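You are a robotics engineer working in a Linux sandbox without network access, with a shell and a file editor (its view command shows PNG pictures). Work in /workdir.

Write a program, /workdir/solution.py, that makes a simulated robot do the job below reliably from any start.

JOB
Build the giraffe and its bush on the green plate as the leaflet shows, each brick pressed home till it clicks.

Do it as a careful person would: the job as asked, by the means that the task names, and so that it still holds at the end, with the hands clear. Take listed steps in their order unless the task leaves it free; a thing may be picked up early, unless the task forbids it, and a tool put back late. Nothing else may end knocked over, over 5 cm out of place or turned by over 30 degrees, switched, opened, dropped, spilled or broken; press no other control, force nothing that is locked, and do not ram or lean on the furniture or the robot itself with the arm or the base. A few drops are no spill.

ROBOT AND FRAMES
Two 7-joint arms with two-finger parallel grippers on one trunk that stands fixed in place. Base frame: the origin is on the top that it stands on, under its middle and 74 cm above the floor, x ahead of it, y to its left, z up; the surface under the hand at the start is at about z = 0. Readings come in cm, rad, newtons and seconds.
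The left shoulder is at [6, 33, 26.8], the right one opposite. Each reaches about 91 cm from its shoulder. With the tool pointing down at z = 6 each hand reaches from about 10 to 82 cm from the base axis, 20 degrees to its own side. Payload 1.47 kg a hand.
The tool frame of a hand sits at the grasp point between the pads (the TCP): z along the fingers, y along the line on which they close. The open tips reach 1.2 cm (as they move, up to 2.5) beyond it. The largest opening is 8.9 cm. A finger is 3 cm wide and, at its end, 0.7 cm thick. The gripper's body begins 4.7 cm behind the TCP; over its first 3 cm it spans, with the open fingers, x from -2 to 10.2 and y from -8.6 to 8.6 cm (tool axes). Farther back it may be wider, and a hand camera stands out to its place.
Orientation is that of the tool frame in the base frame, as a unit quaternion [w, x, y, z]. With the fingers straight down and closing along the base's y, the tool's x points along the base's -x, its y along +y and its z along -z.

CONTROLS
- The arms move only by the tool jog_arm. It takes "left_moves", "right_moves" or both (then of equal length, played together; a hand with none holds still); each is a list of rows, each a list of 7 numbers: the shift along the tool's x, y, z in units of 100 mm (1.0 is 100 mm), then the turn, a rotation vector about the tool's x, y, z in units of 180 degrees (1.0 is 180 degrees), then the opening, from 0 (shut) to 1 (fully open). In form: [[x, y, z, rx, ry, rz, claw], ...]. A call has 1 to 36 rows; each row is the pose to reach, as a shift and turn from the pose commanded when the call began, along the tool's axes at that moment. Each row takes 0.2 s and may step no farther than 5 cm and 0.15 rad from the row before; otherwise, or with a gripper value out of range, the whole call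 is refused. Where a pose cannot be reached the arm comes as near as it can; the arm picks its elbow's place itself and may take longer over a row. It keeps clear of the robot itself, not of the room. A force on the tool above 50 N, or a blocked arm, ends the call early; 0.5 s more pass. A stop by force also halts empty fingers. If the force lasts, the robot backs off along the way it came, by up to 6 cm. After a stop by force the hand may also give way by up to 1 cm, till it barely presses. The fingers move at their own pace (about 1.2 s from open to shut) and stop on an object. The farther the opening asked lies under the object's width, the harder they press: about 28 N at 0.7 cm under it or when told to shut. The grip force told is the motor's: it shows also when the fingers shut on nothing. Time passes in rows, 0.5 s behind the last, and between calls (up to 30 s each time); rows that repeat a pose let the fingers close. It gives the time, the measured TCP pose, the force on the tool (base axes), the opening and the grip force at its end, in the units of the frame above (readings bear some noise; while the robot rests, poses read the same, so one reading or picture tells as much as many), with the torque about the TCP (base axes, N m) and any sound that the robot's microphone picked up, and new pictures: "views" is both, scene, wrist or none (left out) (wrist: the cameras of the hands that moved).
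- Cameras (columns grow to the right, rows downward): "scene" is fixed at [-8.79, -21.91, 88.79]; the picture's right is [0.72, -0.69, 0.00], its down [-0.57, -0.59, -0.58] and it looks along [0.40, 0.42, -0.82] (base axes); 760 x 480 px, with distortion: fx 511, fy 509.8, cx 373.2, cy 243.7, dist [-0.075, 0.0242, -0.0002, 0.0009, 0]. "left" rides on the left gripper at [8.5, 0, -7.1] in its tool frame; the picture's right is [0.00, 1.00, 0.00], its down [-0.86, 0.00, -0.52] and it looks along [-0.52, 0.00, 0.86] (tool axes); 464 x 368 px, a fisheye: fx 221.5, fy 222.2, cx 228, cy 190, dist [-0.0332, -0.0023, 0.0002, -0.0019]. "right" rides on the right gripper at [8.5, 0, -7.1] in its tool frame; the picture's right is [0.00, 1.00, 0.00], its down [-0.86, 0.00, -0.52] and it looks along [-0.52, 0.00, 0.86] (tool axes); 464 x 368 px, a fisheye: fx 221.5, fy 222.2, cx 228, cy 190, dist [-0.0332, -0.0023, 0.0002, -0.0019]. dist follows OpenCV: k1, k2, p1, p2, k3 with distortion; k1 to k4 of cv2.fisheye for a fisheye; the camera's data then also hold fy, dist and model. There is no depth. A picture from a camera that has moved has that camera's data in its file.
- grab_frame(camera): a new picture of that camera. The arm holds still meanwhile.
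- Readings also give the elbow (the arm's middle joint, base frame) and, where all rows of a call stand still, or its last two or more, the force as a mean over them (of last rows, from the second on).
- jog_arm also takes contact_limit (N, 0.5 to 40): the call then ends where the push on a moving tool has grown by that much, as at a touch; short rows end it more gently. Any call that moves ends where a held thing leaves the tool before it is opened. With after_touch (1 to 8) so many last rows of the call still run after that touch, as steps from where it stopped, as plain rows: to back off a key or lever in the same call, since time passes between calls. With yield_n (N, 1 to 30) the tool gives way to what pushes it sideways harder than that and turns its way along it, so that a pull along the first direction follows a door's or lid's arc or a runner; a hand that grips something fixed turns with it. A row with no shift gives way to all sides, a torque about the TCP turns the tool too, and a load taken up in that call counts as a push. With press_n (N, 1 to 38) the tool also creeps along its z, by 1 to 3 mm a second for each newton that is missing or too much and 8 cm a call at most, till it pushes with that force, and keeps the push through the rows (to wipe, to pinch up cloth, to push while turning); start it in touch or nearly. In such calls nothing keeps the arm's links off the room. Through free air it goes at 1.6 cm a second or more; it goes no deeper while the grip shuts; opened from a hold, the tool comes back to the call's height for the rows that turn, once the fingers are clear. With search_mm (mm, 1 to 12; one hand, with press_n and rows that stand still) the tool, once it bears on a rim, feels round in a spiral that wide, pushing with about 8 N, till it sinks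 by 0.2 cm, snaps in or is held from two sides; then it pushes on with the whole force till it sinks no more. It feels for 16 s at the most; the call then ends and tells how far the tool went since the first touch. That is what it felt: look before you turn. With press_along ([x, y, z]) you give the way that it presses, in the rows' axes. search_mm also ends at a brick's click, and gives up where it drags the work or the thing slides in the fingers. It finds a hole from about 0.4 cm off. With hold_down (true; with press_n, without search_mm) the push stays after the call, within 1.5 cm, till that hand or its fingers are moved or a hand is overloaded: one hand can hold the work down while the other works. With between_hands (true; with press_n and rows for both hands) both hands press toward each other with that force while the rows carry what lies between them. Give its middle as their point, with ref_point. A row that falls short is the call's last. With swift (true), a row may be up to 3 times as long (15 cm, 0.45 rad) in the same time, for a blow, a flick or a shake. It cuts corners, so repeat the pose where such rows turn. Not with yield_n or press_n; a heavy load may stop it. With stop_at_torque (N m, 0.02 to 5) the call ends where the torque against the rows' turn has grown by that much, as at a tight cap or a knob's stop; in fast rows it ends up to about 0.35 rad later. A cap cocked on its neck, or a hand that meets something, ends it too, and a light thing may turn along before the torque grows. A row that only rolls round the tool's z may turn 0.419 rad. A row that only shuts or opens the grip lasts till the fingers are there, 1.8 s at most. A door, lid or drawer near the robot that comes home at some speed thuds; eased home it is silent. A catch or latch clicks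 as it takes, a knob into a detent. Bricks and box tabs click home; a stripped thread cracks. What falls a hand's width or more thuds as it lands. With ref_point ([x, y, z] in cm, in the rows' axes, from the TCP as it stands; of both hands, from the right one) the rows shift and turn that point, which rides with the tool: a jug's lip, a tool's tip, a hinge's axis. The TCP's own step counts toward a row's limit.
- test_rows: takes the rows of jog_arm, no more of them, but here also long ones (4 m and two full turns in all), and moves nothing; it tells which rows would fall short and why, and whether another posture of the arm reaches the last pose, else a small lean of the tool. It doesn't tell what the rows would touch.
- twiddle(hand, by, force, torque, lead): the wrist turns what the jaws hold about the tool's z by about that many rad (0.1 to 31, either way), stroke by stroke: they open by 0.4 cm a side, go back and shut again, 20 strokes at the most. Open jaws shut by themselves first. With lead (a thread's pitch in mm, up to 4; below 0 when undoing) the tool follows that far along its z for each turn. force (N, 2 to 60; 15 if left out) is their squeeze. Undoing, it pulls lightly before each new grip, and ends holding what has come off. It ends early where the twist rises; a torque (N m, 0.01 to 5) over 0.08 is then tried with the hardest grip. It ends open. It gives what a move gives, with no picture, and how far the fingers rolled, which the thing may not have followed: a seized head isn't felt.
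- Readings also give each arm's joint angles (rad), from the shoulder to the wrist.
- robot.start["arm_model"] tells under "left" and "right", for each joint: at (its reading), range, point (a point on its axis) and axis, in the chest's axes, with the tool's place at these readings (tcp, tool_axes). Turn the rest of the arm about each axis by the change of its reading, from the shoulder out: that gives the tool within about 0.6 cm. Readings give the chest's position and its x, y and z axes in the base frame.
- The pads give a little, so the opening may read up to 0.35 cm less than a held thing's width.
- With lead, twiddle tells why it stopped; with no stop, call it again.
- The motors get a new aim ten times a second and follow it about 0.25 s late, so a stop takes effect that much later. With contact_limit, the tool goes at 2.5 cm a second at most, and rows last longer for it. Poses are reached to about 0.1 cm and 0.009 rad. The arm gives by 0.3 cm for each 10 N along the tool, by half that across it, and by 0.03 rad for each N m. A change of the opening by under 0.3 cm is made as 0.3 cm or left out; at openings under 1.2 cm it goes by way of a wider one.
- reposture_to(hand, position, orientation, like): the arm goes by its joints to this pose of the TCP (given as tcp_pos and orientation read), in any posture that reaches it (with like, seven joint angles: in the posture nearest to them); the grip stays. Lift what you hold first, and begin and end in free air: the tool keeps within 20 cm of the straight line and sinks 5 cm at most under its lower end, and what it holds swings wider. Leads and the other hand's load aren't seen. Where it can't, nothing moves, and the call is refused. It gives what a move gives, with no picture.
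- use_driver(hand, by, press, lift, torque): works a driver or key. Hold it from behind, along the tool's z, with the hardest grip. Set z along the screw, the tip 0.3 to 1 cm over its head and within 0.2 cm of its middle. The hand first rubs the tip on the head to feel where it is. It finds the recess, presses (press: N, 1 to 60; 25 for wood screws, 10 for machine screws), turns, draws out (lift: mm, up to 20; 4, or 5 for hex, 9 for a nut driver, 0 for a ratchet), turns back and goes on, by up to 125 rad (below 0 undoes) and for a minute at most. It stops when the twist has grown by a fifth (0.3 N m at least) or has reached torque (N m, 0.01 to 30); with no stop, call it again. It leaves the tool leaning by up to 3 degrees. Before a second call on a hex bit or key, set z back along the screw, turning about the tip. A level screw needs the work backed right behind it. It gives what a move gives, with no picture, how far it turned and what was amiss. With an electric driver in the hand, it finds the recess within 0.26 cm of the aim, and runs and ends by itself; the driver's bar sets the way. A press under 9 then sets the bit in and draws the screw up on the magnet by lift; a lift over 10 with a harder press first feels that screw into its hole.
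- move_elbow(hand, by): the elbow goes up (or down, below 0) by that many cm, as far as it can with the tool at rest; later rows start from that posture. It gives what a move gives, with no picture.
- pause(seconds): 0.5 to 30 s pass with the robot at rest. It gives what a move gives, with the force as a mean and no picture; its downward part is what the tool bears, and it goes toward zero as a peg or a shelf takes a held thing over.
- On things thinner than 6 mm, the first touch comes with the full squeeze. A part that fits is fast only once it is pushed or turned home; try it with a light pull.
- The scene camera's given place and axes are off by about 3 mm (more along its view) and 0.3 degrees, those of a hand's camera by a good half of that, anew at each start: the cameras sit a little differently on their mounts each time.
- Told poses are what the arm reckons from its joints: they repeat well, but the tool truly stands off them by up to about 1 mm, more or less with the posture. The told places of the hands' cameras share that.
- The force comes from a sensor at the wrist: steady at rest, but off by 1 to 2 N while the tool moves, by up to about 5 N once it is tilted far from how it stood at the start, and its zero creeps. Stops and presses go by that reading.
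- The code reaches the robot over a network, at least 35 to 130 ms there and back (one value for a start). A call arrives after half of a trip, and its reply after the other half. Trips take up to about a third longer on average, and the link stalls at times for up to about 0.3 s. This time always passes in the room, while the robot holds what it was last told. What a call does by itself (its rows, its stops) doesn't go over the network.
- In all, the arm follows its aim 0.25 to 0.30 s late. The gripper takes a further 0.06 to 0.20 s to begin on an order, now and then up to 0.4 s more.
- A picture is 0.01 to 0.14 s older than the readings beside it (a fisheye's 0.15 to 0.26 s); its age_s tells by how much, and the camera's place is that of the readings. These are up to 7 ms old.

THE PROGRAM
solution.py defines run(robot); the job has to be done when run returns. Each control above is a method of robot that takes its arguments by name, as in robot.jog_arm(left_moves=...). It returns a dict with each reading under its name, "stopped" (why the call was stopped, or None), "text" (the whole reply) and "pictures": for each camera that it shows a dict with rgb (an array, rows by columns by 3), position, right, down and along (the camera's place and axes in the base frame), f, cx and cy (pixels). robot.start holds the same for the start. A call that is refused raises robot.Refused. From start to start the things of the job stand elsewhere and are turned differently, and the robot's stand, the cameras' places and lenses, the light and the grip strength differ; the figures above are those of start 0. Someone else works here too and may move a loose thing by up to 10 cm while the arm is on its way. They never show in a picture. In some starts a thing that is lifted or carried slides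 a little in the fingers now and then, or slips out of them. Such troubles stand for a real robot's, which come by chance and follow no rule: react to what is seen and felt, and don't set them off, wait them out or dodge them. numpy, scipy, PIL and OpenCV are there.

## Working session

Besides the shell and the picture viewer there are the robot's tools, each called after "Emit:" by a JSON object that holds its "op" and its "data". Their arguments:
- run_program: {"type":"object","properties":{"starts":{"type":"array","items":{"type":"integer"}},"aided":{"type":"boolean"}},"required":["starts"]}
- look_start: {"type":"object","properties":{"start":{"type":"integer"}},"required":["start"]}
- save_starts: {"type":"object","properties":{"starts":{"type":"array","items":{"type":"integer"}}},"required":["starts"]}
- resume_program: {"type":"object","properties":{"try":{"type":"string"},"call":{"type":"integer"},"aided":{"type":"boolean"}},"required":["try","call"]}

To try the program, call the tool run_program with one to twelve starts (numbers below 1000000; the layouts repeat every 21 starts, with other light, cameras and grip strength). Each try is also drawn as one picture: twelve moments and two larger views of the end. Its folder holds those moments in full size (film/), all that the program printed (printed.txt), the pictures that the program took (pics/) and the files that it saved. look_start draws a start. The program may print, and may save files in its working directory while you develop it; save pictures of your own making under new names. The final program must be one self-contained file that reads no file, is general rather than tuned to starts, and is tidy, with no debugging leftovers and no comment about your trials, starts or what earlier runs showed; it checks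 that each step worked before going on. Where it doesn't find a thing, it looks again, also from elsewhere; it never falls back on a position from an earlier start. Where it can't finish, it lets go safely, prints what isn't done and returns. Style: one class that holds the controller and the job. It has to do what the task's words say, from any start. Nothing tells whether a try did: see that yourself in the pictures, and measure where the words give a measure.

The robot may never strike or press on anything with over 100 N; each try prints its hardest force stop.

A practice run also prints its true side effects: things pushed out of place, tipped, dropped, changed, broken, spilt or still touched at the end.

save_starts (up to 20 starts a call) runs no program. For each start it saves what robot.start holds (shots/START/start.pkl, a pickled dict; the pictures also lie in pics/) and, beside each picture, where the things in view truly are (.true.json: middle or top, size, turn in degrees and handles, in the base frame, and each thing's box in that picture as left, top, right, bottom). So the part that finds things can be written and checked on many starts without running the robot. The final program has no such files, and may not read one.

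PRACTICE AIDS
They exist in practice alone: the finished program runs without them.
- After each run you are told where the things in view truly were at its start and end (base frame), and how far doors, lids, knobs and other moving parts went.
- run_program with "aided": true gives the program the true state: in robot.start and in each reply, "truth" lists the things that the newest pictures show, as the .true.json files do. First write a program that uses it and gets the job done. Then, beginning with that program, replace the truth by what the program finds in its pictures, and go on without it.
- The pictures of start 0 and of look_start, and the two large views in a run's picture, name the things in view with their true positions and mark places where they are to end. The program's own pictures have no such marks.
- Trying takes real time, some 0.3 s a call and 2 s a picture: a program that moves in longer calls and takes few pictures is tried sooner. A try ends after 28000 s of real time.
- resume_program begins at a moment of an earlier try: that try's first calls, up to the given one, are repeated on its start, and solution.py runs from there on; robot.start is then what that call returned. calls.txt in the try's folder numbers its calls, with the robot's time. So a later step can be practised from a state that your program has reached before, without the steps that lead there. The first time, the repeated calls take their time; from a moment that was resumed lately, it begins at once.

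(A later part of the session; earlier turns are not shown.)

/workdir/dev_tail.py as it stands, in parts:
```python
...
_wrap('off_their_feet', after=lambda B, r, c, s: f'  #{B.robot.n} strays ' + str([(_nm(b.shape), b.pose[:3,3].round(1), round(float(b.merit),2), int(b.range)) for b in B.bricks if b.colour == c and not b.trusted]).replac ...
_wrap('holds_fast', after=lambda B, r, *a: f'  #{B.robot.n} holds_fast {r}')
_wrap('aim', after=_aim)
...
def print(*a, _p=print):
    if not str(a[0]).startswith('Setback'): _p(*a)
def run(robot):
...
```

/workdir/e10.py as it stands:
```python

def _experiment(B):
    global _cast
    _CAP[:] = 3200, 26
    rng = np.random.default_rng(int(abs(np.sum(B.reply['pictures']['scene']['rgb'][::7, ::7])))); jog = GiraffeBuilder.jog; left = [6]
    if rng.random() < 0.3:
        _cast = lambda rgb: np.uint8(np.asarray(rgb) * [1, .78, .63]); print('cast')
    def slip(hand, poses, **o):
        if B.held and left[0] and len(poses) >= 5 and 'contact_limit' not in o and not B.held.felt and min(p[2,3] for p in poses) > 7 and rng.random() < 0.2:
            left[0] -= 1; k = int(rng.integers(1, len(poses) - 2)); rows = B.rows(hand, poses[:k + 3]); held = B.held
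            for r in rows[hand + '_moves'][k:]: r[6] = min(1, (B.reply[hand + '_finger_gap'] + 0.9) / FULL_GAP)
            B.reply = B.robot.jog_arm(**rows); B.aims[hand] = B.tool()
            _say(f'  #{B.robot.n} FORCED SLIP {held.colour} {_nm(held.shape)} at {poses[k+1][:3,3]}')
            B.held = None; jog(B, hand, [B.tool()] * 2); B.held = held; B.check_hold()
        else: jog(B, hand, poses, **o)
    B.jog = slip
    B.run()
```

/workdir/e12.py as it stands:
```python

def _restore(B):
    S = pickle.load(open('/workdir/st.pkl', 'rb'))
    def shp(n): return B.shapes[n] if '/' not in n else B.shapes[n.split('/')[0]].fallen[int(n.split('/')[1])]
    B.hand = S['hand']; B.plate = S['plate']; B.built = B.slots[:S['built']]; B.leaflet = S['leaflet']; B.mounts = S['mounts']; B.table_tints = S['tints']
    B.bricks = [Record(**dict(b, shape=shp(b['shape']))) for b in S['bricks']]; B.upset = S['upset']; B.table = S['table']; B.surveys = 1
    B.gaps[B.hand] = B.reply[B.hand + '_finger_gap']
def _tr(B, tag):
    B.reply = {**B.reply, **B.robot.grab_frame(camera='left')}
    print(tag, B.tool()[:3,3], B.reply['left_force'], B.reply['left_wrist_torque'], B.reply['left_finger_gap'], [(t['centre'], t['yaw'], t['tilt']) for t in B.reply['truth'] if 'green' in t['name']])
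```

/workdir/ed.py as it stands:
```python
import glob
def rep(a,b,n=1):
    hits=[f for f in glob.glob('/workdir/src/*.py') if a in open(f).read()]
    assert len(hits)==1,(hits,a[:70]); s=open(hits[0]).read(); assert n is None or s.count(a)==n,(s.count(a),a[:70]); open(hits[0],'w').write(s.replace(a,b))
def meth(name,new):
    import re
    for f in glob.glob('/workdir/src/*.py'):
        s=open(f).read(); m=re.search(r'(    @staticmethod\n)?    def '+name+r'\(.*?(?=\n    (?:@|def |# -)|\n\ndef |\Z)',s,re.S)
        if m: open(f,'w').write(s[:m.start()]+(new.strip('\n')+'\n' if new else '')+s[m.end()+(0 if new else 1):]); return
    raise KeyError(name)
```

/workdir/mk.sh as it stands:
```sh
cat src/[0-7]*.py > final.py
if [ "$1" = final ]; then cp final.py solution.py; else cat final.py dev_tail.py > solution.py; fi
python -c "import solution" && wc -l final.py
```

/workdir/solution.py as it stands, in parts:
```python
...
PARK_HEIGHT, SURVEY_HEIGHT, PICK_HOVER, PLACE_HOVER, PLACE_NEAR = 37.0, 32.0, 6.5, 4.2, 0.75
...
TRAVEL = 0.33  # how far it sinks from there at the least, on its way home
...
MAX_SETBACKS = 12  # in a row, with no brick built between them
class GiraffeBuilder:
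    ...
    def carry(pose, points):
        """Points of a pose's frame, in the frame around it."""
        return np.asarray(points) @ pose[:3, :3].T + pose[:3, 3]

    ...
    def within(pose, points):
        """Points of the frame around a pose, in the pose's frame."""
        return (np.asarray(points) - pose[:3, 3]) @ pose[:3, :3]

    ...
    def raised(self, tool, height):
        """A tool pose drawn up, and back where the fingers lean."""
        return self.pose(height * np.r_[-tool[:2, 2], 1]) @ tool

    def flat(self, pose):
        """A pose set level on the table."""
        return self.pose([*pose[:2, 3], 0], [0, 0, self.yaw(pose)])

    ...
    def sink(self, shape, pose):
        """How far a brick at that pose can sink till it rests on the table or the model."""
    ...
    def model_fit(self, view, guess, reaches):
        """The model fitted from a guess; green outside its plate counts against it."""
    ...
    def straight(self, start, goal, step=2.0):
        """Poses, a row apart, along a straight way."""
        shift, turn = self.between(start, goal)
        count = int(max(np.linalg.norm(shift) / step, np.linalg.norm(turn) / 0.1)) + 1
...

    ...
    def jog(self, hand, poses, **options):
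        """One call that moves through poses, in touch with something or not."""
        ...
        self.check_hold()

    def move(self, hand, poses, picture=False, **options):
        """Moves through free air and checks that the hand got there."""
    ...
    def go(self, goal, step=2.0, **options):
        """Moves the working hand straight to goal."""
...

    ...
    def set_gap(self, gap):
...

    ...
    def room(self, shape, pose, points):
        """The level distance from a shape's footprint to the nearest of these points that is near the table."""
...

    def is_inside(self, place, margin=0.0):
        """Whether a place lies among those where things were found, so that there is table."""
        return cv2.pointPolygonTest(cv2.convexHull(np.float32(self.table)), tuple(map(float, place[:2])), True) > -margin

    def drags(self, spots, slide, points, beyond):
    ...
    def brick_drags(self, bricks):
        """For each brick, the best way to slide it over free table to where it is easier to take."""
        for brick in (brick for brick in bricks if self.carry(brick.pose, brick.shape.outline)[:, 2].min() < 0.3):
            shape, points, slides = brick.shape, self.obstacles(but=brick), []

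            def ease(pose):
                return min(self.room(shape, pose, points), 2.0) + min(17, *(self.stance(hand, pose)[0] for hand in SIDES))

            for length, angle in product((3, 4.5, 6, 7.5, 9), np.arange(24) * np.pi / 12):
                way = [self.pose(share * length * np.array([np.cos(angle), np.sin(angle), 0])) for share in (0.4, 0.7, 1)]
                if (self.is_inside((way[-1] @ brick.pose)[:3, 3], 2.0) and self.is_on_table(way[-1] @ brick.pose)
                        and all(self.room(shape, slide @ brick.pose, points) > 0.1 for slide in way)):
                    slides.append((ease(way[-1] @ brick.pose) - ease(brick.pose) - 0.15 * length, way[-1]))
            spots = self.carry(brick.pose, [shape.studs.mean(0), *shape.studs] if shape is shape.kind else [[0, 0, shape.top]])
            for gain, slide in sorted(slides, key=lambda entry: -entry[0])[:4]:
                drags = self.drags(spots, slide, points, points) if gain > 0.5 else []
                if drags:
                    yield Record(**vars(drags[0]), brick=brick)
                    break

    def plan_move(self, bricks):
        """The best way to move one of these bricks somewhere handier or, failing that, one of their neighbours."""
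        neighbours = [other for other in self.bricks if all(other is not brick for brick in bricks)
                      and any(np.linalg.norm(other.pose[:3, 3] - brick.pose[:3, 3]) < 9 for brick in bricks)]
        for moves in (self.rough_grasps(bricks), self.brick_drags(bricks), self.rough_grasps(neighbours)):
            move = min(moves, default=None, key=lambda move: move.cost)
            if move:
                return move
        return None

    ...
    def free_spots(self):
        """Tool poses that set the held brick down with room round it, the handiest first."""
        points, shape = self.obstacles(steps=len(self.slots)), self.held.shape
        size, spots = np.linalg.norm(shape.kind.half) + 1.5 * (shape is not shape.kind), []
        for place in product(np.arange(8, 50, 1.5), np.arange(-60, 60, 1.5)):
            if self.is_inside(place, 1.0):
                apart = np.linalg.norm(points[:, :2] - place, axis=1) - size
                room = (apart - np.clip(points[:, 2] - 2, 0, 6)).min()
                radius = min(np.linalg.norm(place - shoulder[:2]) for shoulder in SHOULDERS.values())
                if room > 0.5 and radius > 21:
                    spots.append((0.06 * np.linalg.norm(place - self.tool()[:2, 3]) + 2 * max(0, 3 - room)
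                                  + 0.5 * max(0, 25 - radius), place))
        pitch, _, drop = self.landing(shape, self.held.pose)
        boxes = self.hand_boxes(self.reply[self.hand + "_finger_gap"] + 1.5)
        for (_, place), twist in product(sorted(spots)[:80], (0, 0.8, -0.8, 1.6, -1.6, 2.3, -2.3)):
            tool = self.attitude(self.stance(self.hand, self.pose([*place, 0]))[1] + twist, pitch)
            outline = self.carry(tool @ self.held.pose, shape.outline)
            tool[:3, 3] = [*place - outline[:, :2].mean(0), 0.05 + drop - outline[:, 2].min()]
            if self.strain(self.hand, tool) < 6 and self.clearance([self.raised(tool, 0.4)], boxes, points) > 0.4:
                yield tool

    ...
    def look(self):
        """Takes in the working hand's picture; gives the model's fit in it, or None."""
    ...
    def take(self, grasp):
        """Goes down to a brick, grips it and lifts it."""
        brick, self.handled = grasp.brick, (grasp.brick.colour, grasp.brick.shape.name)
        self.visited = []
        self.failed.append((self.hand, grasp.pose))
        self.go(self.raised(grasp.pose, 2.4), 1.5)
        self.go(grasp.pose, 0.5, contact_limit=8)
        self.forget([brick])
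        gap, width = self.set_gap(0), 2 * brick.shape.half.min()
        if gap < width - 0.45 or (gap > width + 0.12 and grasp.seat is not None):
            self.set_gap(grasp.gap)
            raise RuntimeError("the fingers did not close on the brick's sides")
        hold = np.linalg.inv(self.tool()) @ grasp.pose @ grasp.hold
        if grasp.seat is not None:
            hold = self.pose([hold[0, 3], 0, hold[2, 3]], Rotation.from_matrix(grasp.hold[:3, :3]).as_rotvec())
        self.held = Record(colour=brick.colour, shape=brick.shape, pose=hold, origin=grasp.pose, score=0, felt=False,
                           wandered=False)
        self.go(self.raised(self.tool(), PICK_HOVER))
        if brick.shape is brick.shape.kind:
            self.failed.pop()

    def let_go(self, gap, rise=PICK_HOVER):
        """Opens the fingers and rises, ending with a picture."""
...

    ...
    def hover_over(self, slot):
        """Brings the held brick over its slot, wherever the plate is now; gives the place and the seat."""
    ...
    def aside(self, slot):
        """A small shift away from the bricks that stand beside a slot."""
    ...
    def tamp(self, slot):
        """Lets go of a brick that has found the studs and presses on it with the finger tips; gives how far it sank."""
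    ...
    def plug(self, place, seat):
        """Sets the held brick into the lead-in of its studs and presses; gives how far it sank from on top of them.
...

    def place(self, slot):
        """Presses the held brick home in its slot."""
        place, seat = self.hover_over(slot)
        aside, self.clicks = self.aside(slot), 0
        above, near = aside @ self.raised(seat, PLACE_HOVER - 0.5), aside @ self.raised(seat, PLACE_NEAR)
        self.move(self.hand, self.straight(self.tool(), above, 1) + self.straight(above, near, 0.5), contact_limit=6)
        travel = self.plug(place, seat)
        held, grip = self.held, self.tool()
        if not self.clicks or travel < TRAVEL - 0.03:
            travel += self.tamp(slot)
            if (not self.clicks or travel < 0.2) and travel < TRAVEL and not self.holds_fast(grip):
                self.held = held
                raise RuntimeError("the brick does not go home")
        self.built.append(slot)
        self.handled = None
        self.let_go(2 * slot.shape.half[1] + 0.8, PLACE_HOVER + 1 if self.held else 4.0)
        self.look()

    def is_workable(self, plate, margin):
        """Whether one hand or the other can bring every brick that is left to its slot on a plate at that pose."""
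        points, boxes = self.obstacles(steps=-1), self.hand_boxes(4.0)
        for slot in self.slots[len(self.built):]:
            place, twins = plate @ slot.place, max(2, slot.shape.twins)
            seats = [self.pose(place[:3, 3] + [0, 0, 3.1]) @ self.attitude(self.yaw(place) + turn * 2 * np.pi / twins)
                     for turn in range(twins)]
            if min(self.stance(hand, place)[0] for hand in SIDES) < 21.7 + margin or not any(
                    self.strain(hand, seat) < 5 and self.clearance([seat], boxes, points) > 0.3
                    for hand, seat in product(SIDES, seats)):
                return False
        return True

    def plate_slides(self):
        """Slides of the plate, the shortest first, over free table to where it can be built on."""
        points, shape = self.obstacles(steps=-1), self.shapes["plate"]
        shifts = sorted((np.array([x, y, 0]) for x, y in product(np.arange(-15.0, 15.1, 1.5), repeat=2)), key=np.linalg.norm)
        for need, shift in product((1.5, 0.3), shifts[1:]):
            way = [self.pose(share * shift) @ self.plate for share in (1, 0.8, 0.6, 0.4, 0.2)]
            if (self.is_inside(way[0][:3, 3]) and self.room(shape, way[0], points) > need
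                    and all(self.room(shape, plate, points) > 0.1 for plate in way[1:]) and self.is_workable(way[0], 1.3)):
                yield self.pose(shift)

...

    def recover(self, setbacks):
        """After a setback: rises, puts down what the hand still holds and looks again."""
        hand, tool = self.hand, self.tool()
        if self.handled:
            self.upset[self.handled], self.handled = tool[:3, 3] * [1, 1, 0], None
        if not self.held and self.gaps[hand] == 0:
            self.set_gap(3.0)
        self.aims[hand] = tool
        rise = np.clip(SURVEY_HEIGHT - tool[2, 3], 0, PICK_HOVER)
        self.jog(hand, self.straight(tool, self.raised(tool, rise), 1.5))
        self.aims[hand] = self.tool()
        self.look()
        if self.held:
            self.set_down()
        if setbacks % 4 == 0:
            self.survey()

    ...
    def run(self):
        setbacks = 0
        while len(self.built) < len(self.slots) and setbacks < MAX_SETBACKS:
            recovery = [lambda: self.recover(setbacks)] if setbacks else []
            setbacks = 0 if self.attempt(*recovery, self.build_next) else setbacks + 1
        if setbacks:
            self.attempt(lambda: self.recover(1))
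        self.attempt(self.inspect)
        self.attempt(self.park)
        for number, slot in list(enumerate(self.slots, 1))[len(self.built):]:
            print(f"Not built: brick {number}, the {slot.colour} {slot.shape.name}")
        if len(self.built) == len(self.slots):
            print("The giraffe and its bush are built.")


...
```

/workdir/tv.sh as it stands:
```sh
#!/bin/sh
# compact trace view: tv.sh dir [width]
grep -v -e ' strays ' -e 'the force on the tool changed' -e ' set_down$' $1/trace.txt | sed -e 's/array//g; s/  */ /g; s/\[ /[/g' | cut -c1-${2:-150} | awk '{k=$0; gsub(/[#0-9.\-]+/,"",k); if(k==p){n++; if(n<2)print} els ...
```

```bash
cd /workdir; cp -r src src_v7; cat > /tmp/e.py <<'E'
import sys; sys.path.insert(0,'/workdir')
from ed import *
rep('''                           wandered=False)
        self.go(self.raised(self.tool(), PICK_HOVER))
''','''                           wandered=False)
        if self.is_caught():
            raise RuntimeError("the brick has caught on the model")
        self.go(self.raised(self.tool(), PICK_HOVER))
''')
meth('holds_fast','''
    def lifts_model(self, grip):
        """Raises the gripped brick a little; whether the model comes up with it, in which case it goes down again."""
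        self.go(self.raised(grip, 0.8), 0.4, picture=True)
        view = self.view(self.hand)
        resting, lifted = (self.model_fit(view, self.pose([0, 0, height]) @ self.plate, (4, 2.5, 1.5)).score
                           for height in (0, 0.75))
        if lifted > resting:
            self.go(self.raised(grip, 0.05), 0.4)
        return lifted > resting

    def holds_fast(self, grip):
        """Grips a brick on the model again and tries it with a light pull."""
        self.go(self.raised(grip, 3.0))
        self.go(grip, 0.5, contact_limit=8)
        self.set_gap(0)
        return self.lifts_model(grip)

    def finish(self, slot, travel):
        """Makes sure that the held brick, which has sunk that far onto its studs, is home, and leaves it."""
        held, grip = self.held, self.tool()
        if not self.clicks or travel < TRAVEL - 0.03:
            travel += self.tamp(slot)
            if (not self.clicks or travel < 0.2) and travel < TRAVEL and not self.holds_fast(grip):
                self.held = held
                raise RuntimeError("the brick does not go home")
        self.built.append(slot)
        self.handled = None
        self.let_go(2 * slot.shape.half[1] + 0.8, PLACE_HOVER + 1 if self.held else 4.0)
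        self.look()
''')
meth('place','''
    def place(self, slot):
        """Presses the held brick home in its slot."""
        place, seat = self.hover_over(slot)
        aside, self.clicks = self.aside(slot), 0
        above, near = aside @ self.raised(seat, PLACE_HOVER - 0.5), aside @ self.raised(seat, PLACE_NEAR)
        self.move(self.hand, self.straight(self.tool(), above, 1) + self.straight(above, near, 0.5), contact_limit=6)
        self.finish(slot, self.plug(place, seat))

    def is_caught(self):
        """Whether the held brick lies on the model and does not come off by itself."""
        pose = self.tool() @ self.held.pose
        over = (np.abs(self.within(self.plate, pose[:3, 3])[:2]) < self.shapes["plate"].half + 0.5).all()
        return over and self.sink(self.held.shape, pose) < 0.4 and self.lifts_model(self.tool())

    def settle_caught(self):
        """Presses a brick home that has caught in its slot; rocks one that has caught elsewhere till it comes off."""
        slot, held, grip = self.slots[len(self.built)], self.held, self.tool()
        corners = self.within(self.plate @ slot.place, self.carry(grip @ held.pose, held.shape.corners))
        off = np.linalg.norm(corners[:, None] - slot.shape.corners, axis=2).min(1).max()
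        if held.colour == slot.colour and held.shape.kind is slot.shape and off < 0.6:
            self.clicks = 0
            self.finish(slot, 0.0)
            return
        foot = self.pose((grip @ held.pose)[:3, 3])
        for lean, axis in product((0.24, 0.36), np.array([(1, 0, 0), (-1, 0, 0), (0, 1, 0), (0, -1, 0)])):
            rocked = foot @ self.pose([0, 0, 1.4 * lean], lean * axis) @ np.linalg.inv(foot) @ grip
            self.jog(self.hand, self.straight(self.aims[self.hand], rocked, 0.2), contact_limit=15)
            if not self.lifts_model(grip):
                return
        self.let_go(self.reply[self.hand + "_finger_gap"] + 1.0)
''')
rep('''            self.set_gap(3.0)
        self.aims[hand] = tool
        rise = np.clip(SURVEY_HEIGHT - tool[2, 3], 0, PICK_HOVER)
        self.jog(hand, self.straight(tool, self.raised(tool, rise), 1.5))
''','''            self.set_gap(3.0)
        self.aims[hand] = tool
        if self.held and self.is_caught():
            self.settle_caught()
        tool = self.tool()
        rise = np.clip(SURVEY_HEIGHT - tool[2, 3], 0, PICK_HOVER)
        self.jog(hand, self.straight(tool, self.raised(tool, rise), 1.5))
''')
meth('attempt','''
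    def attempt(self, action, *arguments):
        """Does one thing; False, with the reason printed, where it fails."""
        try:
            action(*arguments)
        except (RuntimeError, self.robot.Refused) as setback:
            print(f"Setback with {len(self.built)} bricks built: {setback}")
            return False
        return True
''')
rep('''        setbacks = 0
        while len(self.built) < len(self.slots) and setbacks < MAX_SETBACKS:
            recovery = [lambda: self.recover(setbacks)] if setbacks else []
            setbacks = 0 if self.attempt(*recovery, self.build_next) else setbacks + 1
        if setbacks:
            self.attempt(lambda: self.recover(1))
''','''        setbacks, sound = 0, True
        while len(self.built) < len(self.slots) and setbacks < MAX_SETBACKS:
            count = len(self.built)
            sound = self.attempt(self.build_next) if sound else self.attempt(self.recover, setbacks % 4 == 0)
            setbacks = 0 if len(self.built) > count else setbacks + (not sound)
        if not sound:
            self.attempt(self.recover, False)
''')
rep('''    def recover(self, setbacks):
        """After a setback: rises, puts down what the hand still holds and looks again."""''','''    def recover(self, thorough):
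        """After a setback: rises, puts down what the hand still holds and looks again; thorough: at the whole table."""''')
rep("        if setbacks % 4 == 0:\n","        if thorough:\n")
rep('''        neighbours = [other for other in self.bricks if all(other is not brick for brick in bricks)
                      and any(np.linalg.norm(other.pose[:3, 3] - brick.pose[:3, 3]) < 9 for brick in bricks)]
''','''        neighbours = [other for other in self.bricks if all(other is not brick for brick in bricks) and any(
            self.room(brick.shape, brick.pose, self.carry(self.flat(other.pose), other.shape.skin)) < 3.5 for brick in bricks)]
''')
rep('''    def is_inside(self, place, margin=0.0):
        """Whether a place lies among those where things were found, so that there is table."""
        return cv2.pointPolygonTest(cv2.convexHull(np.float32(self.table)), tuple(map(float, place[:2])), True) > -margin
''','''    def inland(self, place):
        """How far a place lies within those where things were found, so that there is table."""
        return cv2.pointPolygonTest(cv2.convexHull(np.float32(self.table)), tuple(map(float, place[:2])), True)
''')
rep("self.is_inside((way[-1] @ brick.pose)[:3, 3], 2.0)","self.inland((way[-1] @ brick.pose)[:3, 3]) > -2")
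rep("self.is_inside(way[0][:3, 3])","self.inland(way[0][:3, 3]) > 0")
rep("            if self.is_inside(place, 1.0):\n","            inland = self.inland(place)\n            if inland > -1:\n")
rep("+ 0.5 * max(0, 25 - radius), place))","+ 0.5 * max(0, 25 - radius) + 0.15 * max(0, 5 - inland), place))")
E
python /tmp/e.py; grep -n "is_inside" src/*.py t10.py; sed -i "s/^_wrap('holds_fast'.*/_wrap('lifts_model', after=lambda B, r, *a: f'  #{B.robot.n} lifts_model {r}')/" dev_tail.py
cat > e14.py <<'E'
def _experiment(B):
    _restore(B); _CAP[0] = 260
    B.run()
E
sh mk.sh; cat e12.py e14.py >> solution.py
```

```text
1840 final.py
```

Emit:
{"op": "resume_program", "data": {"try": "029_start235", "call": 52, "aided": true}}

```text
start 235: the program ran to its end; ended at 260 s after 111 calls; force stops 0; side effects: none; picture: runs/031_start235/film.png
truly, at the start (base frame, cm): green base plate middle [25.2, 13.5, 0.5], turned -171.0 degrees; brown two-by-two brick middle [19.2, 45.5, 1.2], turned 31.0 degrees; brown two-by-two brick middle [24.9, 46.5, 1.2], turned -88.0 degrees; light green round brick middle [24.2, 34.7, 1.2], turned 174.0 degrees; yellow two-by-two brick middle [33.0, 38.1, 1.2], turned 113.0 degrees; yellow two-by-two brick middle [37.0, 50.5, 1.2], turned -180.0 degrees; yellow two-by-six brick middle [21.3, -11.1, 1.2], turned 86.0 degrees; yellow two-by-two sloped brick middle [37.5, 45.2, 1.2], turned -89.0 degrees; orange two-by-two brick middle [31.9, 49.6, 1.2], turned -179.0 degrees; yellow two-by-two brick middle [15.7, 52.8, 1.2], turned -98.0 degrees; yellow two-by-two sloped brick middle [18.3, 31.9, 1.2], turned -166.0 degrees; orange two-by-two brick middle [23.1, 39.6, 1.2], turned -90.0 degrees; yellow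 two-by-two brick middle [22.6, 54.0, 1.2], turned -87.0 degrees; orange two-by-two brick middle [12.7, 42.4, 1.2], turned -129.0 degrees; yellow two-by-three brick middle [16.7, -1.2, 1.2], turned 23.0 degrees; yellow two-by-three sloped brick middle [24.8, 2.4, 1.2], turned -153.0 degrees
truly, at the end (base frame, cm): green base plate middle [23.4, 13.1, 0.5], turned -170.0 degrees; brown two-by-two brick middle [26.3, 15.2, 2.1], turned -80.0 degrees; brown two-by-two brick middle [19.9, 14.1, 1.8], turned -170.0 degrees; light green round brick middle [24.0, 9.9, 1.8], turned 100.0 degrees; yellow two-by-two brick middle [33.0, 38.1, 1.2], turned 113.0 degrees; yellow two-by-two brick middle [37.0, 50.5, 1.2], turned -180.0 degrees; yellow two-by-six brick middle [21.3, -11.1, 1.2], turned 86.0 degrees; yellow two-by-two sloped brick middle [37.5, 45.2, 1.2], turned -89.0 degrees; orange two-by-two brick middle [31.9, 49.6, 1.2], turned -179.0 degrees; yellow two-by-two brick middle [15.7, 52.8, 1.2], turned -98.0 degrees; yellow two-by-two sloped brick middle [18.3, 31.9, 1.2], turned -166.0 degrees; orange two-by-two brick middle [23.1, 39.6, 1.2], turned -90.0 degrees; yellow two-by-two brick middle [22.6, 54.0, 1.2], turned -87.0 degrees; orange two-by-two brick middle [12.7, 42.4, 1.2], turned -129.0 degrees; yellow two-by-three brick middle [16.7, -1.2, 1.2], turned 23.0 degrees; yellow two-by-three sloped brick middle [24.8, 2.4, 1.2], turned -153.0 degrees
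END built 2 calls 112 t 260.2 cpu 14 setbacks 2
```

```bash
cd /workdir; ./tv.sh runs/031_start235 160 | head -40
```

```text
 #0 gather {('lime', '2x2 round'): ([25.77, 10.64, 0. ])}
 #2 move left l2x2 round/0 [25.76 10.36 1.25] tilt0.2 m2.13 rg18 r30 psi-64 p0 gap4.7 cost16.9 ROUGH [-0.17 0.02 0. ]
 #7 lifts_model True
!! #7 take: RuntimeError('the brick has caught on the model')
 #7 RECOVER
 #9 lifts_model True
 #12 lifts_model True
 #14 lifts_model False
 #24 gather {('lime', '2x2 round'): ([29. , 30.02, 0. ])}
#24 t132.2 cpu4 STEP 0 lime 2x2 round
 #26 move left l2x2 round [28.76 29.98 0. ] tilt0.0 m1.92 rg19 r23 psi29 p-0 gap4.7 cost1.0 r30 psi-32 p-0
 #34 aim [-0.11 -0.06 4.23] [0.11 -0.4 0.39] held [-0.01 -0. 3.05] (0.58, 0.73)
 #36 aim [-0.03 0.05 0.72] [0. -0. 0.36] held [-0.01 -0.01 3.05] (0.74, 0.74)
 #37 touch 0.01 F [0. 1. 3.6]
 #38 rub dz -0.08 rad -0.12 tan -0.01 F [-0.9 -0.6 3.1]
 #44 press 15-25 -> clk 1 sunk 0.32 over -0.07 Fz [7. 8. 13. 14. 19. 0.] z [-0.03 -0.22 -0.31 -0.31 -0.32 -0.32]
 #44 plug travel 0.40 clicks 1 bias [0. 0.]
#46 t164.7 cpu5 STEP 1 brown 2x2
 #50 move left b2x2 [24.89 46.53 0. ] tilt0.0 m2.07 rg19 r23 psi-34 p-0 gap4.7 cost0.7 r24 psi-31 p-0
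 #59 aim [-0.1 0.01 3.93] [-0. 0. -0.21] held [0.05 0.01 3.37] (0.55, 0.63)
 #61 aim [-0. 0.01 0.71] [-0. 0. -0.2] held [0.08 0.01 3.37] (0.55, 0.58)
 #62 touch 0.12 F [0.1 1.9 6.5]
 #63 aim [0.02 -0.03 0.73] [-0. 0. -0.17] held [-0.02 -0. 3.49] (0.53, 0.59)
 #64 rub dz -0.10 rad -0.09 tan 0.01 F [-0.8 -0.6 3.1]
 #68 press 15-25 -> clk 1 sunk 0.30 over -0.07 Fz [9. 8. 17. 1.] z [-0.12 -0.29 -0.31 -0.3 ]
 #68 plug travel 0.40 clicks 1 bias [0. 0.]
#70 t200.7 cpu6 STEP 2 brown 2x2
 #74 move left b2x2 [19.12 45.49 0. ] tilt0.0 m2.03 rg19 r19 psi-12 p-15 gap4.7 cost18.5 ROUGH [-0.26 0. 0. ]
 #86 move left b2x2 [24.44 46.49 0. ] tilt0.0 m2.00 rg19 r23 psi-0 p0 gap4.7 cost0.8 r28 psi-42 p0
 #94 aim [-0.09 0.02 4.21] [0.16 0.02 0.02] held [0.03 0. 3.07] (0.66, 0.61)
 #95 t240.9 stopped in row 5 (left hand): the held thing left the tool; the commanded pose is now the measured one [] [28.13 15.84 5.68] F [0.1, 0.3, 1.0] gap 0
!! #95 jog: RuntimeError('the brick has slipped out of the fingers')
 #95 RECOVER
 #98 gather {('brown', '2x2'): ([28.13, 15.84, 0. ])}
 #98 look_at [28.13 15.84 0. ] (24, 30, 35)
 #102 look_at [26.29 15.03 1.46] (12, 20, 30)
 #111 move left b2x2/0 [26.36 15.25 1.08] tilt0.1 m1.96 rg20 r27 psi-39 p0 gap4.8 cost16.9 ROUGH [0.02 0.05 0. ]
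.rows(hand, poses), **options)
 ~~~~~~~~~~~~~~~~~~^^^^^^^^^^^^^^^^^^^^^^^^^^^^^^^^^^^^^
 File "solution.py", line 1854, in call
```

```bash
cd /workdir; sh mk.sh; cat e10.py >> solution.py
```

```text
1840 final.py
```

Emit:
{"op": "run_program", "data": {"starts": [229,232,235,244,247,250], "aided": true}}

```text
start 229: the program ran to its end; ended at 1211 s after 782 calls; force stops 0; side effects: none; picture: runs/032_start229/film.png
truly, at the start (base frame, cm): green base plate middle [22.9, -21.0, 0.5], turned -171.0 degrees; brown two-by-two brick middle [12.1, -2.7, 1.2], turned 32.0 degrees; brown two-by-two brick middle [23.8, 6.2, 1.2], turned -90.0 degrees; light green round brick middle [24.5, -6.5, 1.2], turned -180.0 degrees; yellow two-by-two brick middle [34.7, -2.6, 1.2], turned 90.0 degrees; yellow two-by-two brick middle [37.9, 8.4, 1.2], turned -27.0 degrees; yellow two-by-six brick middle [17.7, -43.0, 1.2], turned -89.0 degrees; yellow two-by-two sloped brick middle [37.7, 3.1, 1.2], turned 177.0 degrees; orange two-by-two brick middle [30.9, 4.6, 1.2], turned 42.0 degrees; yellow two-by-two brick middle [18.9, 12.1, 1.2], turned -90.0 degrees; yellow two-by-two sloped brick middle [18.9, -2.9, 1.2], turned 119.0 degrees; orange two-by-two brick middle [25.7, -1.4, 1.2], turned -136.0 degrees; yellow two-by-two brick middle [16.3, 17.2, 1.2], turned 13.0 degrees; orange two-by-two brick middle [16.8, 4.2, 1.2], turned 5.0 degrees; yellow two-by-three sloped brick middle [25.6, -44.4, 1.2], turned -100.0 degrees; brown round brick middle [38.7, -1.9, 1.2], turned -5.0 degrees
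truly, at the end (base frame, cm): green base plate middle [24.9, -18.7, 0.5], turned -178.0 degrees; brown two-by-two brick middle [28.1, -17.0, 1.8], turned 2.0 degrees; brown two-by-two brick middle [21.7, -17.2, 1.8], turned -88.0 degrees; light green round brick middle [25.0, -21.9, 1.8], turned 92.0 degrees; yellow two-by-two brick middle [28.1, -17.1, 7.6], turned 92.0 degrees; yellow two-by-two brick middle [21.7, -17.2, 3.7], turned -89.0 degrees; yellow two-by-six brick middle [24.9, -17.1, 5.7], turned 2.0 degrees; yellow two-by-two sloped brick middle [24.9, -17.1, 9.5], turned -179.0 degrees; orange two-by-two brick middle [28.1, -17.1, 9.5], turned 2.0 degrees; yellow two-by-two brick middle [28.1, -17.0, 3.7], turned -88.0 degrees; yellow two-by-two sloped brick middle [21.7, -17.2, 7.6], turned -179.0 degrees; orange two-by-two brick middle [24.9, -17.1, 7.6], turned -178.0 degrees; yellow two-by-two brick middle [28.1, -17.1, 11.4], turned 92.0 degrees; orange two-by-two brick middle [28.1, -17.1, 13.3], turned -88.0 degrees; yellow two-by-three brick middle [28.8, -17.0, 15.3], turned -178.0 degrees; yellow two-by-three sloped brick middle [28.8, -17.0, 17.2], turned 2.0 degrees
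cast
The giraffe and its bush are built.
END built 17 calls 782 t 1211.0 cpu 135 setbacks 6

start 232: the program ran to its end; ended at 986 s after 675 calls; force stops 0; side effects: none; picture: runs/032_start232/film.png
truly, at the start (base frame, cm): green base plate middle [25.8, 13.6, 0.5], turned 16.0 degrees; brown two-by-two brick middle [21.9, 37.2, 1.2], turned 86.0 degrees; brown two-by-two brick middle [28.9, 44.8, 1.2], turned -134.0 degrees; light green round brick middle [28.3, 51.6, 1.2], turned 164.0 degrees; yellow two-by-two brick middle [34.3, 34.4, 1.2], turned 57.0 degrees; yellow two-by-two brick middle [43.8, 45.6, 1.2], turned -173.0 degrees; yellow two-by-six brick middle [23.6, -5.1, 1.2], turned -7.0 degrees; yellow two-by-two sloped brick middle [42.3, 37.7, 1.2], turned -79.0 degrees; orange two-by-two brick middle [35.5, 43.8, 1.2], turned 170.0 degrees; yellow two-by-two brick middle [23.5, 46.5, 1.2], turned -90.0 degrees; yellow two-by-two sloped brick middle [18.1, 42.3, 1.2], turned 96.0 degrees; orange two-by-two brick middle [28.1, 29.9, 1.2], turned 140.0 degrees; yellow two-by-two brick middle [20.4, 51.6, 1.2], turned 81.0 degrees; orange two-by-two brick middle [15.4, 34.5, 1.2], turned -76.0 degrees; yellow two-by-three brick middle [20.9, -12.3, 1.2], turned -91.0 degrees; yellow two-by-three sloped brick middle [29.8, -19.0, 1.2], turned -20.0 degrees
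truly, at the end (base frame, cm): green base plate middle [24.1, 14.1, 0.5], turned 13.0 degrees; brown two-by-two brick middle [20.7, 14.9, 1.8], turned -167.0 degrees; light green round brick middle [24.8, 10.9, 1.8], turned 13.0 degrees; yellow two-by-two brick middle [20.7, 14.9, 3.7], turned 13.0 degrees; yellow two-by-six brick middle [23.8, 15.6, 5.7], turned 13.0 degrees; yellow two-by-two sloped brick middle [20.6, 14.9, 7.6], turned -167.0 degrees; orange two-by-two brick middle [26.9, 16.3, 9.5], turned 103.0 degrees; yellow two-by-two brick middle [26.9, 16.4, 11.4], turned -77.0 degrees; yellow two-by-two sloped brick middle [23.8, 15.7, 9.5], turned -167.0 degrees; orange two-by-two brick middle [23.8, 15.6, 7.6], turned 103.0 degrees; yellow two-by-two brick middle [26.9, 16.3, 7.6], turned 13.0 degrees; orange two-by-two brick middle [26.9, 16.4, 13.3], turned -167.0 degrees; yellow two-by-three brick middle [27.6, 16.5, 15.3], turned 13.0 degrees; yellow two-by-three sloped brick middle [27.6, 16.6, 17.2], turned 13.0 degrees; brown round brick middle [26.2, 15.4, 19.1], turned 54.0 degrees; brown round brick middle [25.8, 17.0, 19.1], turned 95.0 degrees
cast
The giraffe and its bush are built.
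END built 17 calls 675 t 985.5 cpu 78 setbacks 6

start 235: the program ran to its end; ended at 1249 s after 825 calls; force stops 0; side effects: none; picture: runs/032_start235/film.png
truly, at the start (base frame, cm): green base plate middle [25.2, 13.5, 0.5], turned -171.0 degrees; brown two-by-two brick middle [19.2, 45.5, 1.2], turned 31.0 degrees; brown two-by-two brick middle [24.9, 46.5, 1.2], turned -88.0 degrees; light green round brick middle [24.2, 34.7, 1.2], turned 174.0 degrees; yellow two-by-two brick middle [33.0, 38.1, 1.2], turned 113.0 degrees; yellow two-by-two brick middle [37.0, 50.5, 1.2], turned -180.0 degrees; yellow two-by-six brick middle [21.3, -11.1, 1.2], turned 86.0 degrees; yellow two-by-two sloped brick middle [37.5, 45.2, 1.2], turned -89.0 degrees; orange two-by-two brick middle [31.9, 49.6, 1.2], turned -179.0 degrees; yellow two-by-two brick middle [15.7, 52.8, 1.2], turned -98.0 degrees; yellow two-by-two sloped brick middle [18.3, 31.9, 1.2], turned -166.0 degrees; orange two-by-two brick middle [23.1, 39.6, 1.2], turned -90.0 degrees; yellow two-by-two brick middle [22.6, 54.0, 1.2], turned -87.0 degrees; orange two-by-two brick middle [12.7, 42.4, 1.2], turned -129.0 degrees; yellow two-by-three brick middle [16.7, -1.2, 1.2], turned 23.0 degrees; yellow two-by-three sloped brick middle [24.8, 2.4, 1.2], turned -153.0 degrees
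truly, at the end (base frame, cm): green base plate middle [23.9, 14.7, 0.5], turned -170.0 degrees; brown two-by-two brick middle [26.8, 16.8, 1.8], turned -80.0 degrees; brown two-by-two brick middle [20.5, 15.7, 1.8], turned -170.0 degrees; light green round brick middle [24.5, 11.5, 1.8], turned 10.0 degrees; yellow two-by-two brick middle [20.5, 15.7, 3.7], turned -80.0 degrees; yellow two-by-two brick middle [26.8, 16.8, 7.6], turned 100.0 degrees; yellow two-by-six brick middle [23.6, 16.3, 5.7], turned -170.0 degrees; yellow two-by-two sloped brick middle [20.5, 15.7, 7.6], turned -170.0 degrees; orange two-by-two brick middle [23.6, 16.3, 7.6], turned -170.0 degrees; yellow two-by-two brick middle [26.8, 16.9, 11.4], turned -170.0 degrees; yellow two-by-two sloped brick middle [23.6, 16.3, 9.5], turned -170.0 degrees; orange two-by-two brick middle [26.8, 16.9, 9.5], turned -80.0 degrees; yellow two-by-two brick middle [26.8, 16.8, 3.7], turned -170.0 degrees; orange two-by-two brick middle [26.7, 16.9, 13.3], turned 10.0 degrees; yellow two-by-three brick middle [27.5, 17.0, 15.3], turned 10.0 degrees; yellow two-by-three sloped brick middle [27.5, 17.0, 17.2], turned 10.0 degrees
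The giraffe and its bush are built.
END built 17 calls 825 t 1249.3 cpu 91 setbacks 7

start 244: the program ran to its end; ended at 1056 s after 689 calls; force stops 0; side effects: none; picture: runs/032_start244/film.png
truly, at the start (base frame, cm): green base plate middle [33.8, 15.0, 0.5], turned 19.0 degrees; brown two-by-two brick middle [16.6, 37.9, 1.2], turned 132.0 degrees; brown two-by-two brick middle [28.6, 45.5, 1.2], turned -58.0 degrees; light green round brick middle [29.6, 32.3, 1.2], turned -177.0 degrees; yellow two-by-two brick middle [35.7, 35.8, 1.2], turned -87.0 degrees; yellow two-by-two brick middle [39.3, 50.2, 1.2], turned 171.0 degrees; yellow two-by-six brick middle [24.1, -12.5, 1.2], turned 175.0 degrees; yellow two-by-two sloped brick middle [42.3, 35.8, 1.2], turned -73.0 degrees; orange two-by-two brick middle [33.2, 53.3, 1.2], turned 39.0 degrees; yellow two-by-two brick middle [27.5, 51.2, 1.2], turned -89.0 degrees; yellow two-by-two sloped brick middle [24.8, 32.7, 1.2], turned 91.0 degrees; orange two-by-two brick middle [18.9, 56.2, 1.2], turned 42.0 degrees; yellow two-by-two brick middle [26.1, 57.4, 1.2], turned 114.0 degrees; orange two-by-two brick middle [24.4, 39.6, 1.2], turned 22.0 degrees; yellow two-by-three brick middle [16.7, -3.2, 1.2], turned 87.0 degrees; yellow two-by-three sloped brick middle [28.4, 2.2, 1.2], turned -32.0 degrees
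truly, at the end (base frame, cm): green base plate middle [32.2, 15.2, 0.5], turned 20.0 degrees; brown two-by-two brick middle [34.6, 17.8, 1.8], turned -160.0 degrees; brown two-by-two brick middle [28.6, 15.6, 1.8], turned -70.0 degrees; light green round brick middle [33.3, 12.2, 1.8], turned 110.0 degrees; yellow two-by-two brick middle [28.6, 15.6, 3.7], turned -160.0 degrees; yellow two-by-two brick middle [34.6, 17.8, 3.7], turned -160.0 degrees; yellow two-by-six brick middle [31.6, 16.7, 5.7], turned -160.0 degrees; yellow two-by-two sloped brick middle [28.6, 15.6, 7.6], turned -160.0 degrees; orange two-by-two brick middle [31.6, 16.7, 7.6], turned 20.0 degrees; yellow two-by-two brick middle [34.6, 17.9, 7.6], turned -160.0 degrees; yellow two-by-two sloped brick middle [31.6, 16.8, 9.5], turned -160.0 degrees; orange two-by-two brick middle [34.6, 17.9, 9.5], turned 110.0 degrees; yellow two-by-two brick middle [34.6, 17.9, 11.4], turned 20.0 degrees; orange two-by-two brick middle [34.6, 17.9, 13.3], turned -70.0 degrees; yellow two-by-three brick middle [35.3, 18.2, 15.3], turned -160.0 degrees; yellow two-by-three sloped brick middle [35.3, 18.2, 17.2], turned 20.0 degrees
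cast
The giraffe and its bush are built.
END built 17 calls 689 t 1055.7 cpu 63 setbacks 6

start 247: the program ran to its end; ended at 1192 s after 762 calls; force stops 0; side effects: none; picture: runs/032_start247/film.png
truly, at the start (base frame, cm): green base plate middle [30.9, 13.8, 0.5], turned -108.0 degrees; brown two-by-two brick middle [13.4, 46.7, 1.2], turned -87.0 degrees; brown two-by-two brick middle [25.9, 52.0, 1.2], turned -22.0 degrees; light green round brick middle [28.1, 33.1, 1.2], turned -167.0 degrees; yellow two-by-two brick middle [32.3, 51.7, 1.2], turned -135.0 degrees; yellow two-by-two brick middle [42.3, 38.8, 1.2], turned 178.0 degrees; yellow two-by-six brick middle [18.0, -3.4, 1.2], turned 68.0 degrees; yellow two-by-two sloped brick middle [39.9, 29.1, 1.2], turned -124.0 degrees; orange two-by-two brick middle [42.1, 45.3, 1.2], turned 169.0 degrees; yellow two-by-two brick middle [19.2, 42.2, 1.2], turned -65.0 degrees; yellow two-by-two sloped brick middle [18.5, 29.0, 1.2], turned -39.0 degrees; orange two-by-two brick middle [28.5, 38.6, 1.2], turned -5.0 degrees; yellow two-by-two brick middle [29.5, 45.8, 1.2], turned -102.0 degrees; orange two-by-two brick middle [21.3, 35.3, 1.2], turned 47.0 degrees; yellow two-by-three brick middle [26.2, -1.7, 1.2], turned 31.0 degrees; yellow two-by-three sloped brick middle [30.6, -15.7, 1.2], turned -123.0 degrees
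truly, at the end (base frame, cm): green base plate middle [30.6, 15.6, 0.5], turned -117.0 degrees; brown two-by-two brick middle [30.6, 12.0, 1.8], turned -117.0 degrees; brown two-by-two brick middle [33.5, 17.8, 1.8], turned -27.0 degrees; light green round brick middle [27.8, 17.0, 1.8], turned 153.0 degrees; yellow two-by-two brick middle [33.5, 17.8, 3.7], turned 153.0 degrees; yellow two-by-two brick middle [30.6, 12.1, 11.4], turned 63.0 degrees; yellow two-by-six brick middle [32.1, 14.9, 5.7], turned -116.0 degrees; yellow two-by-two sloped brick middle [33.5, 17.8, 7.6], turned 64.0 degrees; orange two-by-two brick middle [30.6, 12.0, 9.5], turned 154.0 degrees; yellow two-by-two brick middle [30.6, 12.0, 7.6], turned 154.0 degrees; yellow two-by-two sloped brick middle [32.0, 14.9, 9.5], turned 64.0 degrees; orange two-by-two brick middle [32.1, 14.9, 7.6], turned -26.0 degrees; yellow two-by-two brick middle [30.6, 12.0, 3.7], turned 153.0 degrees; orange two-by-two brick middle [30.6, 12.1, 13.3], turned -27.0 degrees; yellow two-by-three brick middle [30.3, 11.4, 15.3], turned 63.0 degrees; yellow two-by-three sloped brick middle [30.2, 11.4, 17.2], turned -116.0 degrees
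The giraffe and its bush are built.
END built 17 calls 762 t 1191.5 cpu 129 setbacks 8

start 250: the program ran to its end; ended at 1291 s after 895 calls; force stops 0; side effects: none; picture: runs/032_start250/film.png
truly, at the start (base frame, cm): green base plate middle [22.9, -21.0, 0.5], turned -171.0 degrees; brown two-by-two brick middle [12.1, -2.7, 1.2], turned 32.0 degrees; brown two-by-two brick middle [23.8, 6.2, 1.2], turned -90.0 degrees; light green round brick middle [24.5, -6.5, 1.2], turned 180.0 degrees; yellow two-by-two brick middle [34.7, -2.6, 1.2], turned 90.0 degrees; yellow two-by-two brick middle [37.9, 8.4, 1.2], turned -27.0 degrees; yellow two-by-six brick middle [17.7, -43.0, 1.2], turned -89.0 degrees; yellow two-by-two sloped brick middle [37.7, 3.1, 1.2], turned 177.0 degrees; orange two-by-two brick middle [30.9, 4.6, 1.2], turned 42.0 degrees; yellow two-by-two brick middle [18.9, 12.1, 1.2], turned -90.0 degrees; yellow two-by-two sloped brick middle [18.9, -2.9, 1.2], turned 119.0 degrees; orange two-by-two brick middle [25.7, -1.4, 1.2], turned -136.0 degrees; yellow two-by-two brick middle [16.3, 17.2, 1.2], turned 13.0 degrees; orange two-by-two brick middle [16.8, 4.2, 1.2], turned 5.0 degrees; yellow two-by-three brick middle [9.3, -44.2, 1.2], turned 117.0 degrees; yellow two-by-three sloped brick middle [25.6, -44.4, 1.2], turned -100.0 degrees
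truly, at the end (base frame, cm): green base plate middle [24.9, -19.0, 0.5], turned -173.0 degrees; brown two-by-two brick middle [27.9, -17.0, 1.8], turned 97.0 degrees; brown two-by-two brick middle [21.5, -17.8, 1.8], turned -173.0 degrees; light green round brick middle [25.3, -22.2, 1.8], turned 97.0 degrees; yellow two-by-two brick middle [27.9, -17.0, 7.6], turned -83.0 degrees; yellow two-by-two brick middle [21.5, -17.8, 3.7], turned -83.0 degrees; yellow two-by-six brick middle [24.7, -17.4, 5.7], turned 7.0 degrees; yellow two-by-two sloped brick middle [24.7, -17.4, 9.5], turned -173.0 degrees; orange two-by-two brick middle [27.9, -17.0, 9.5], turned 7.0 degrees; yellow two-by-two brick middle [27.9, -17.0, 3.7], turned 7.0 degrees; yellow two-by-two sloped brick middle [21.5, -17.8, 7.6], turned -173.0 degrees; orange two-by-two brick middle [24.7, -17.4, 7.6], turned -173.0 degrees; yellow two-by-two brick middle [27.9, -17.0, 11.4], turned -173.0 degrees; orange two-by-two brick middle [27.9, -17.0, 13.3], turned -83.0 degrees; yellow two-by-three brick middle [28.6, -16.9, 15.3], turned -173.0 degrees; yellow two-by-three sloped brick middle [28.6, -16.9, 17.2], turned 7.0 degrees
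cast
The giraffe and its bush are built.
END built 17 calls 895 t 1290.8 cpu 124 setbacks 7
```

```bash
cd /workdir; cp -r src src_v8; sh mk.sh; cat endv.py
```

```text
1840 final.py
"""endv.py batch: the model in the last hand picture of each run, cropped"""
from h import *
ims=[]
for d in sorted(glob.glob('runs/%s_*'%sys.argv[1])):
    if len(sys.argv)>2 and d.split('start')[1] not in sys.argv[2:]: continue
    L=[r for r in pickle.load(open(sorted(glob.glob(d+'/log*.pkl'))[-1],'rb'))]
    R=[r for r in L if r['state']['hand'] in r.get('pictures',{})]
    if len(R)<2: R=[r for r in getlog(d) if r['state']['hand'] in r.get('pictures',{})]
    for r in R[-2:]:
        B=restore(r); v=pview(B,r); s=B.slots[14]
        P=B.carry(B.plate@s.place,np.vstack([s.shape.corners,s.shape.corners+[0,0,2.4]]))
        im=overlay(B,v,P,size=256,pad=6,r=0); cv2.putText(im,d.split('start')[1],(4,14),0,.5,(0,0,255),1); ims.append(im)
sheet(ims,6)
```

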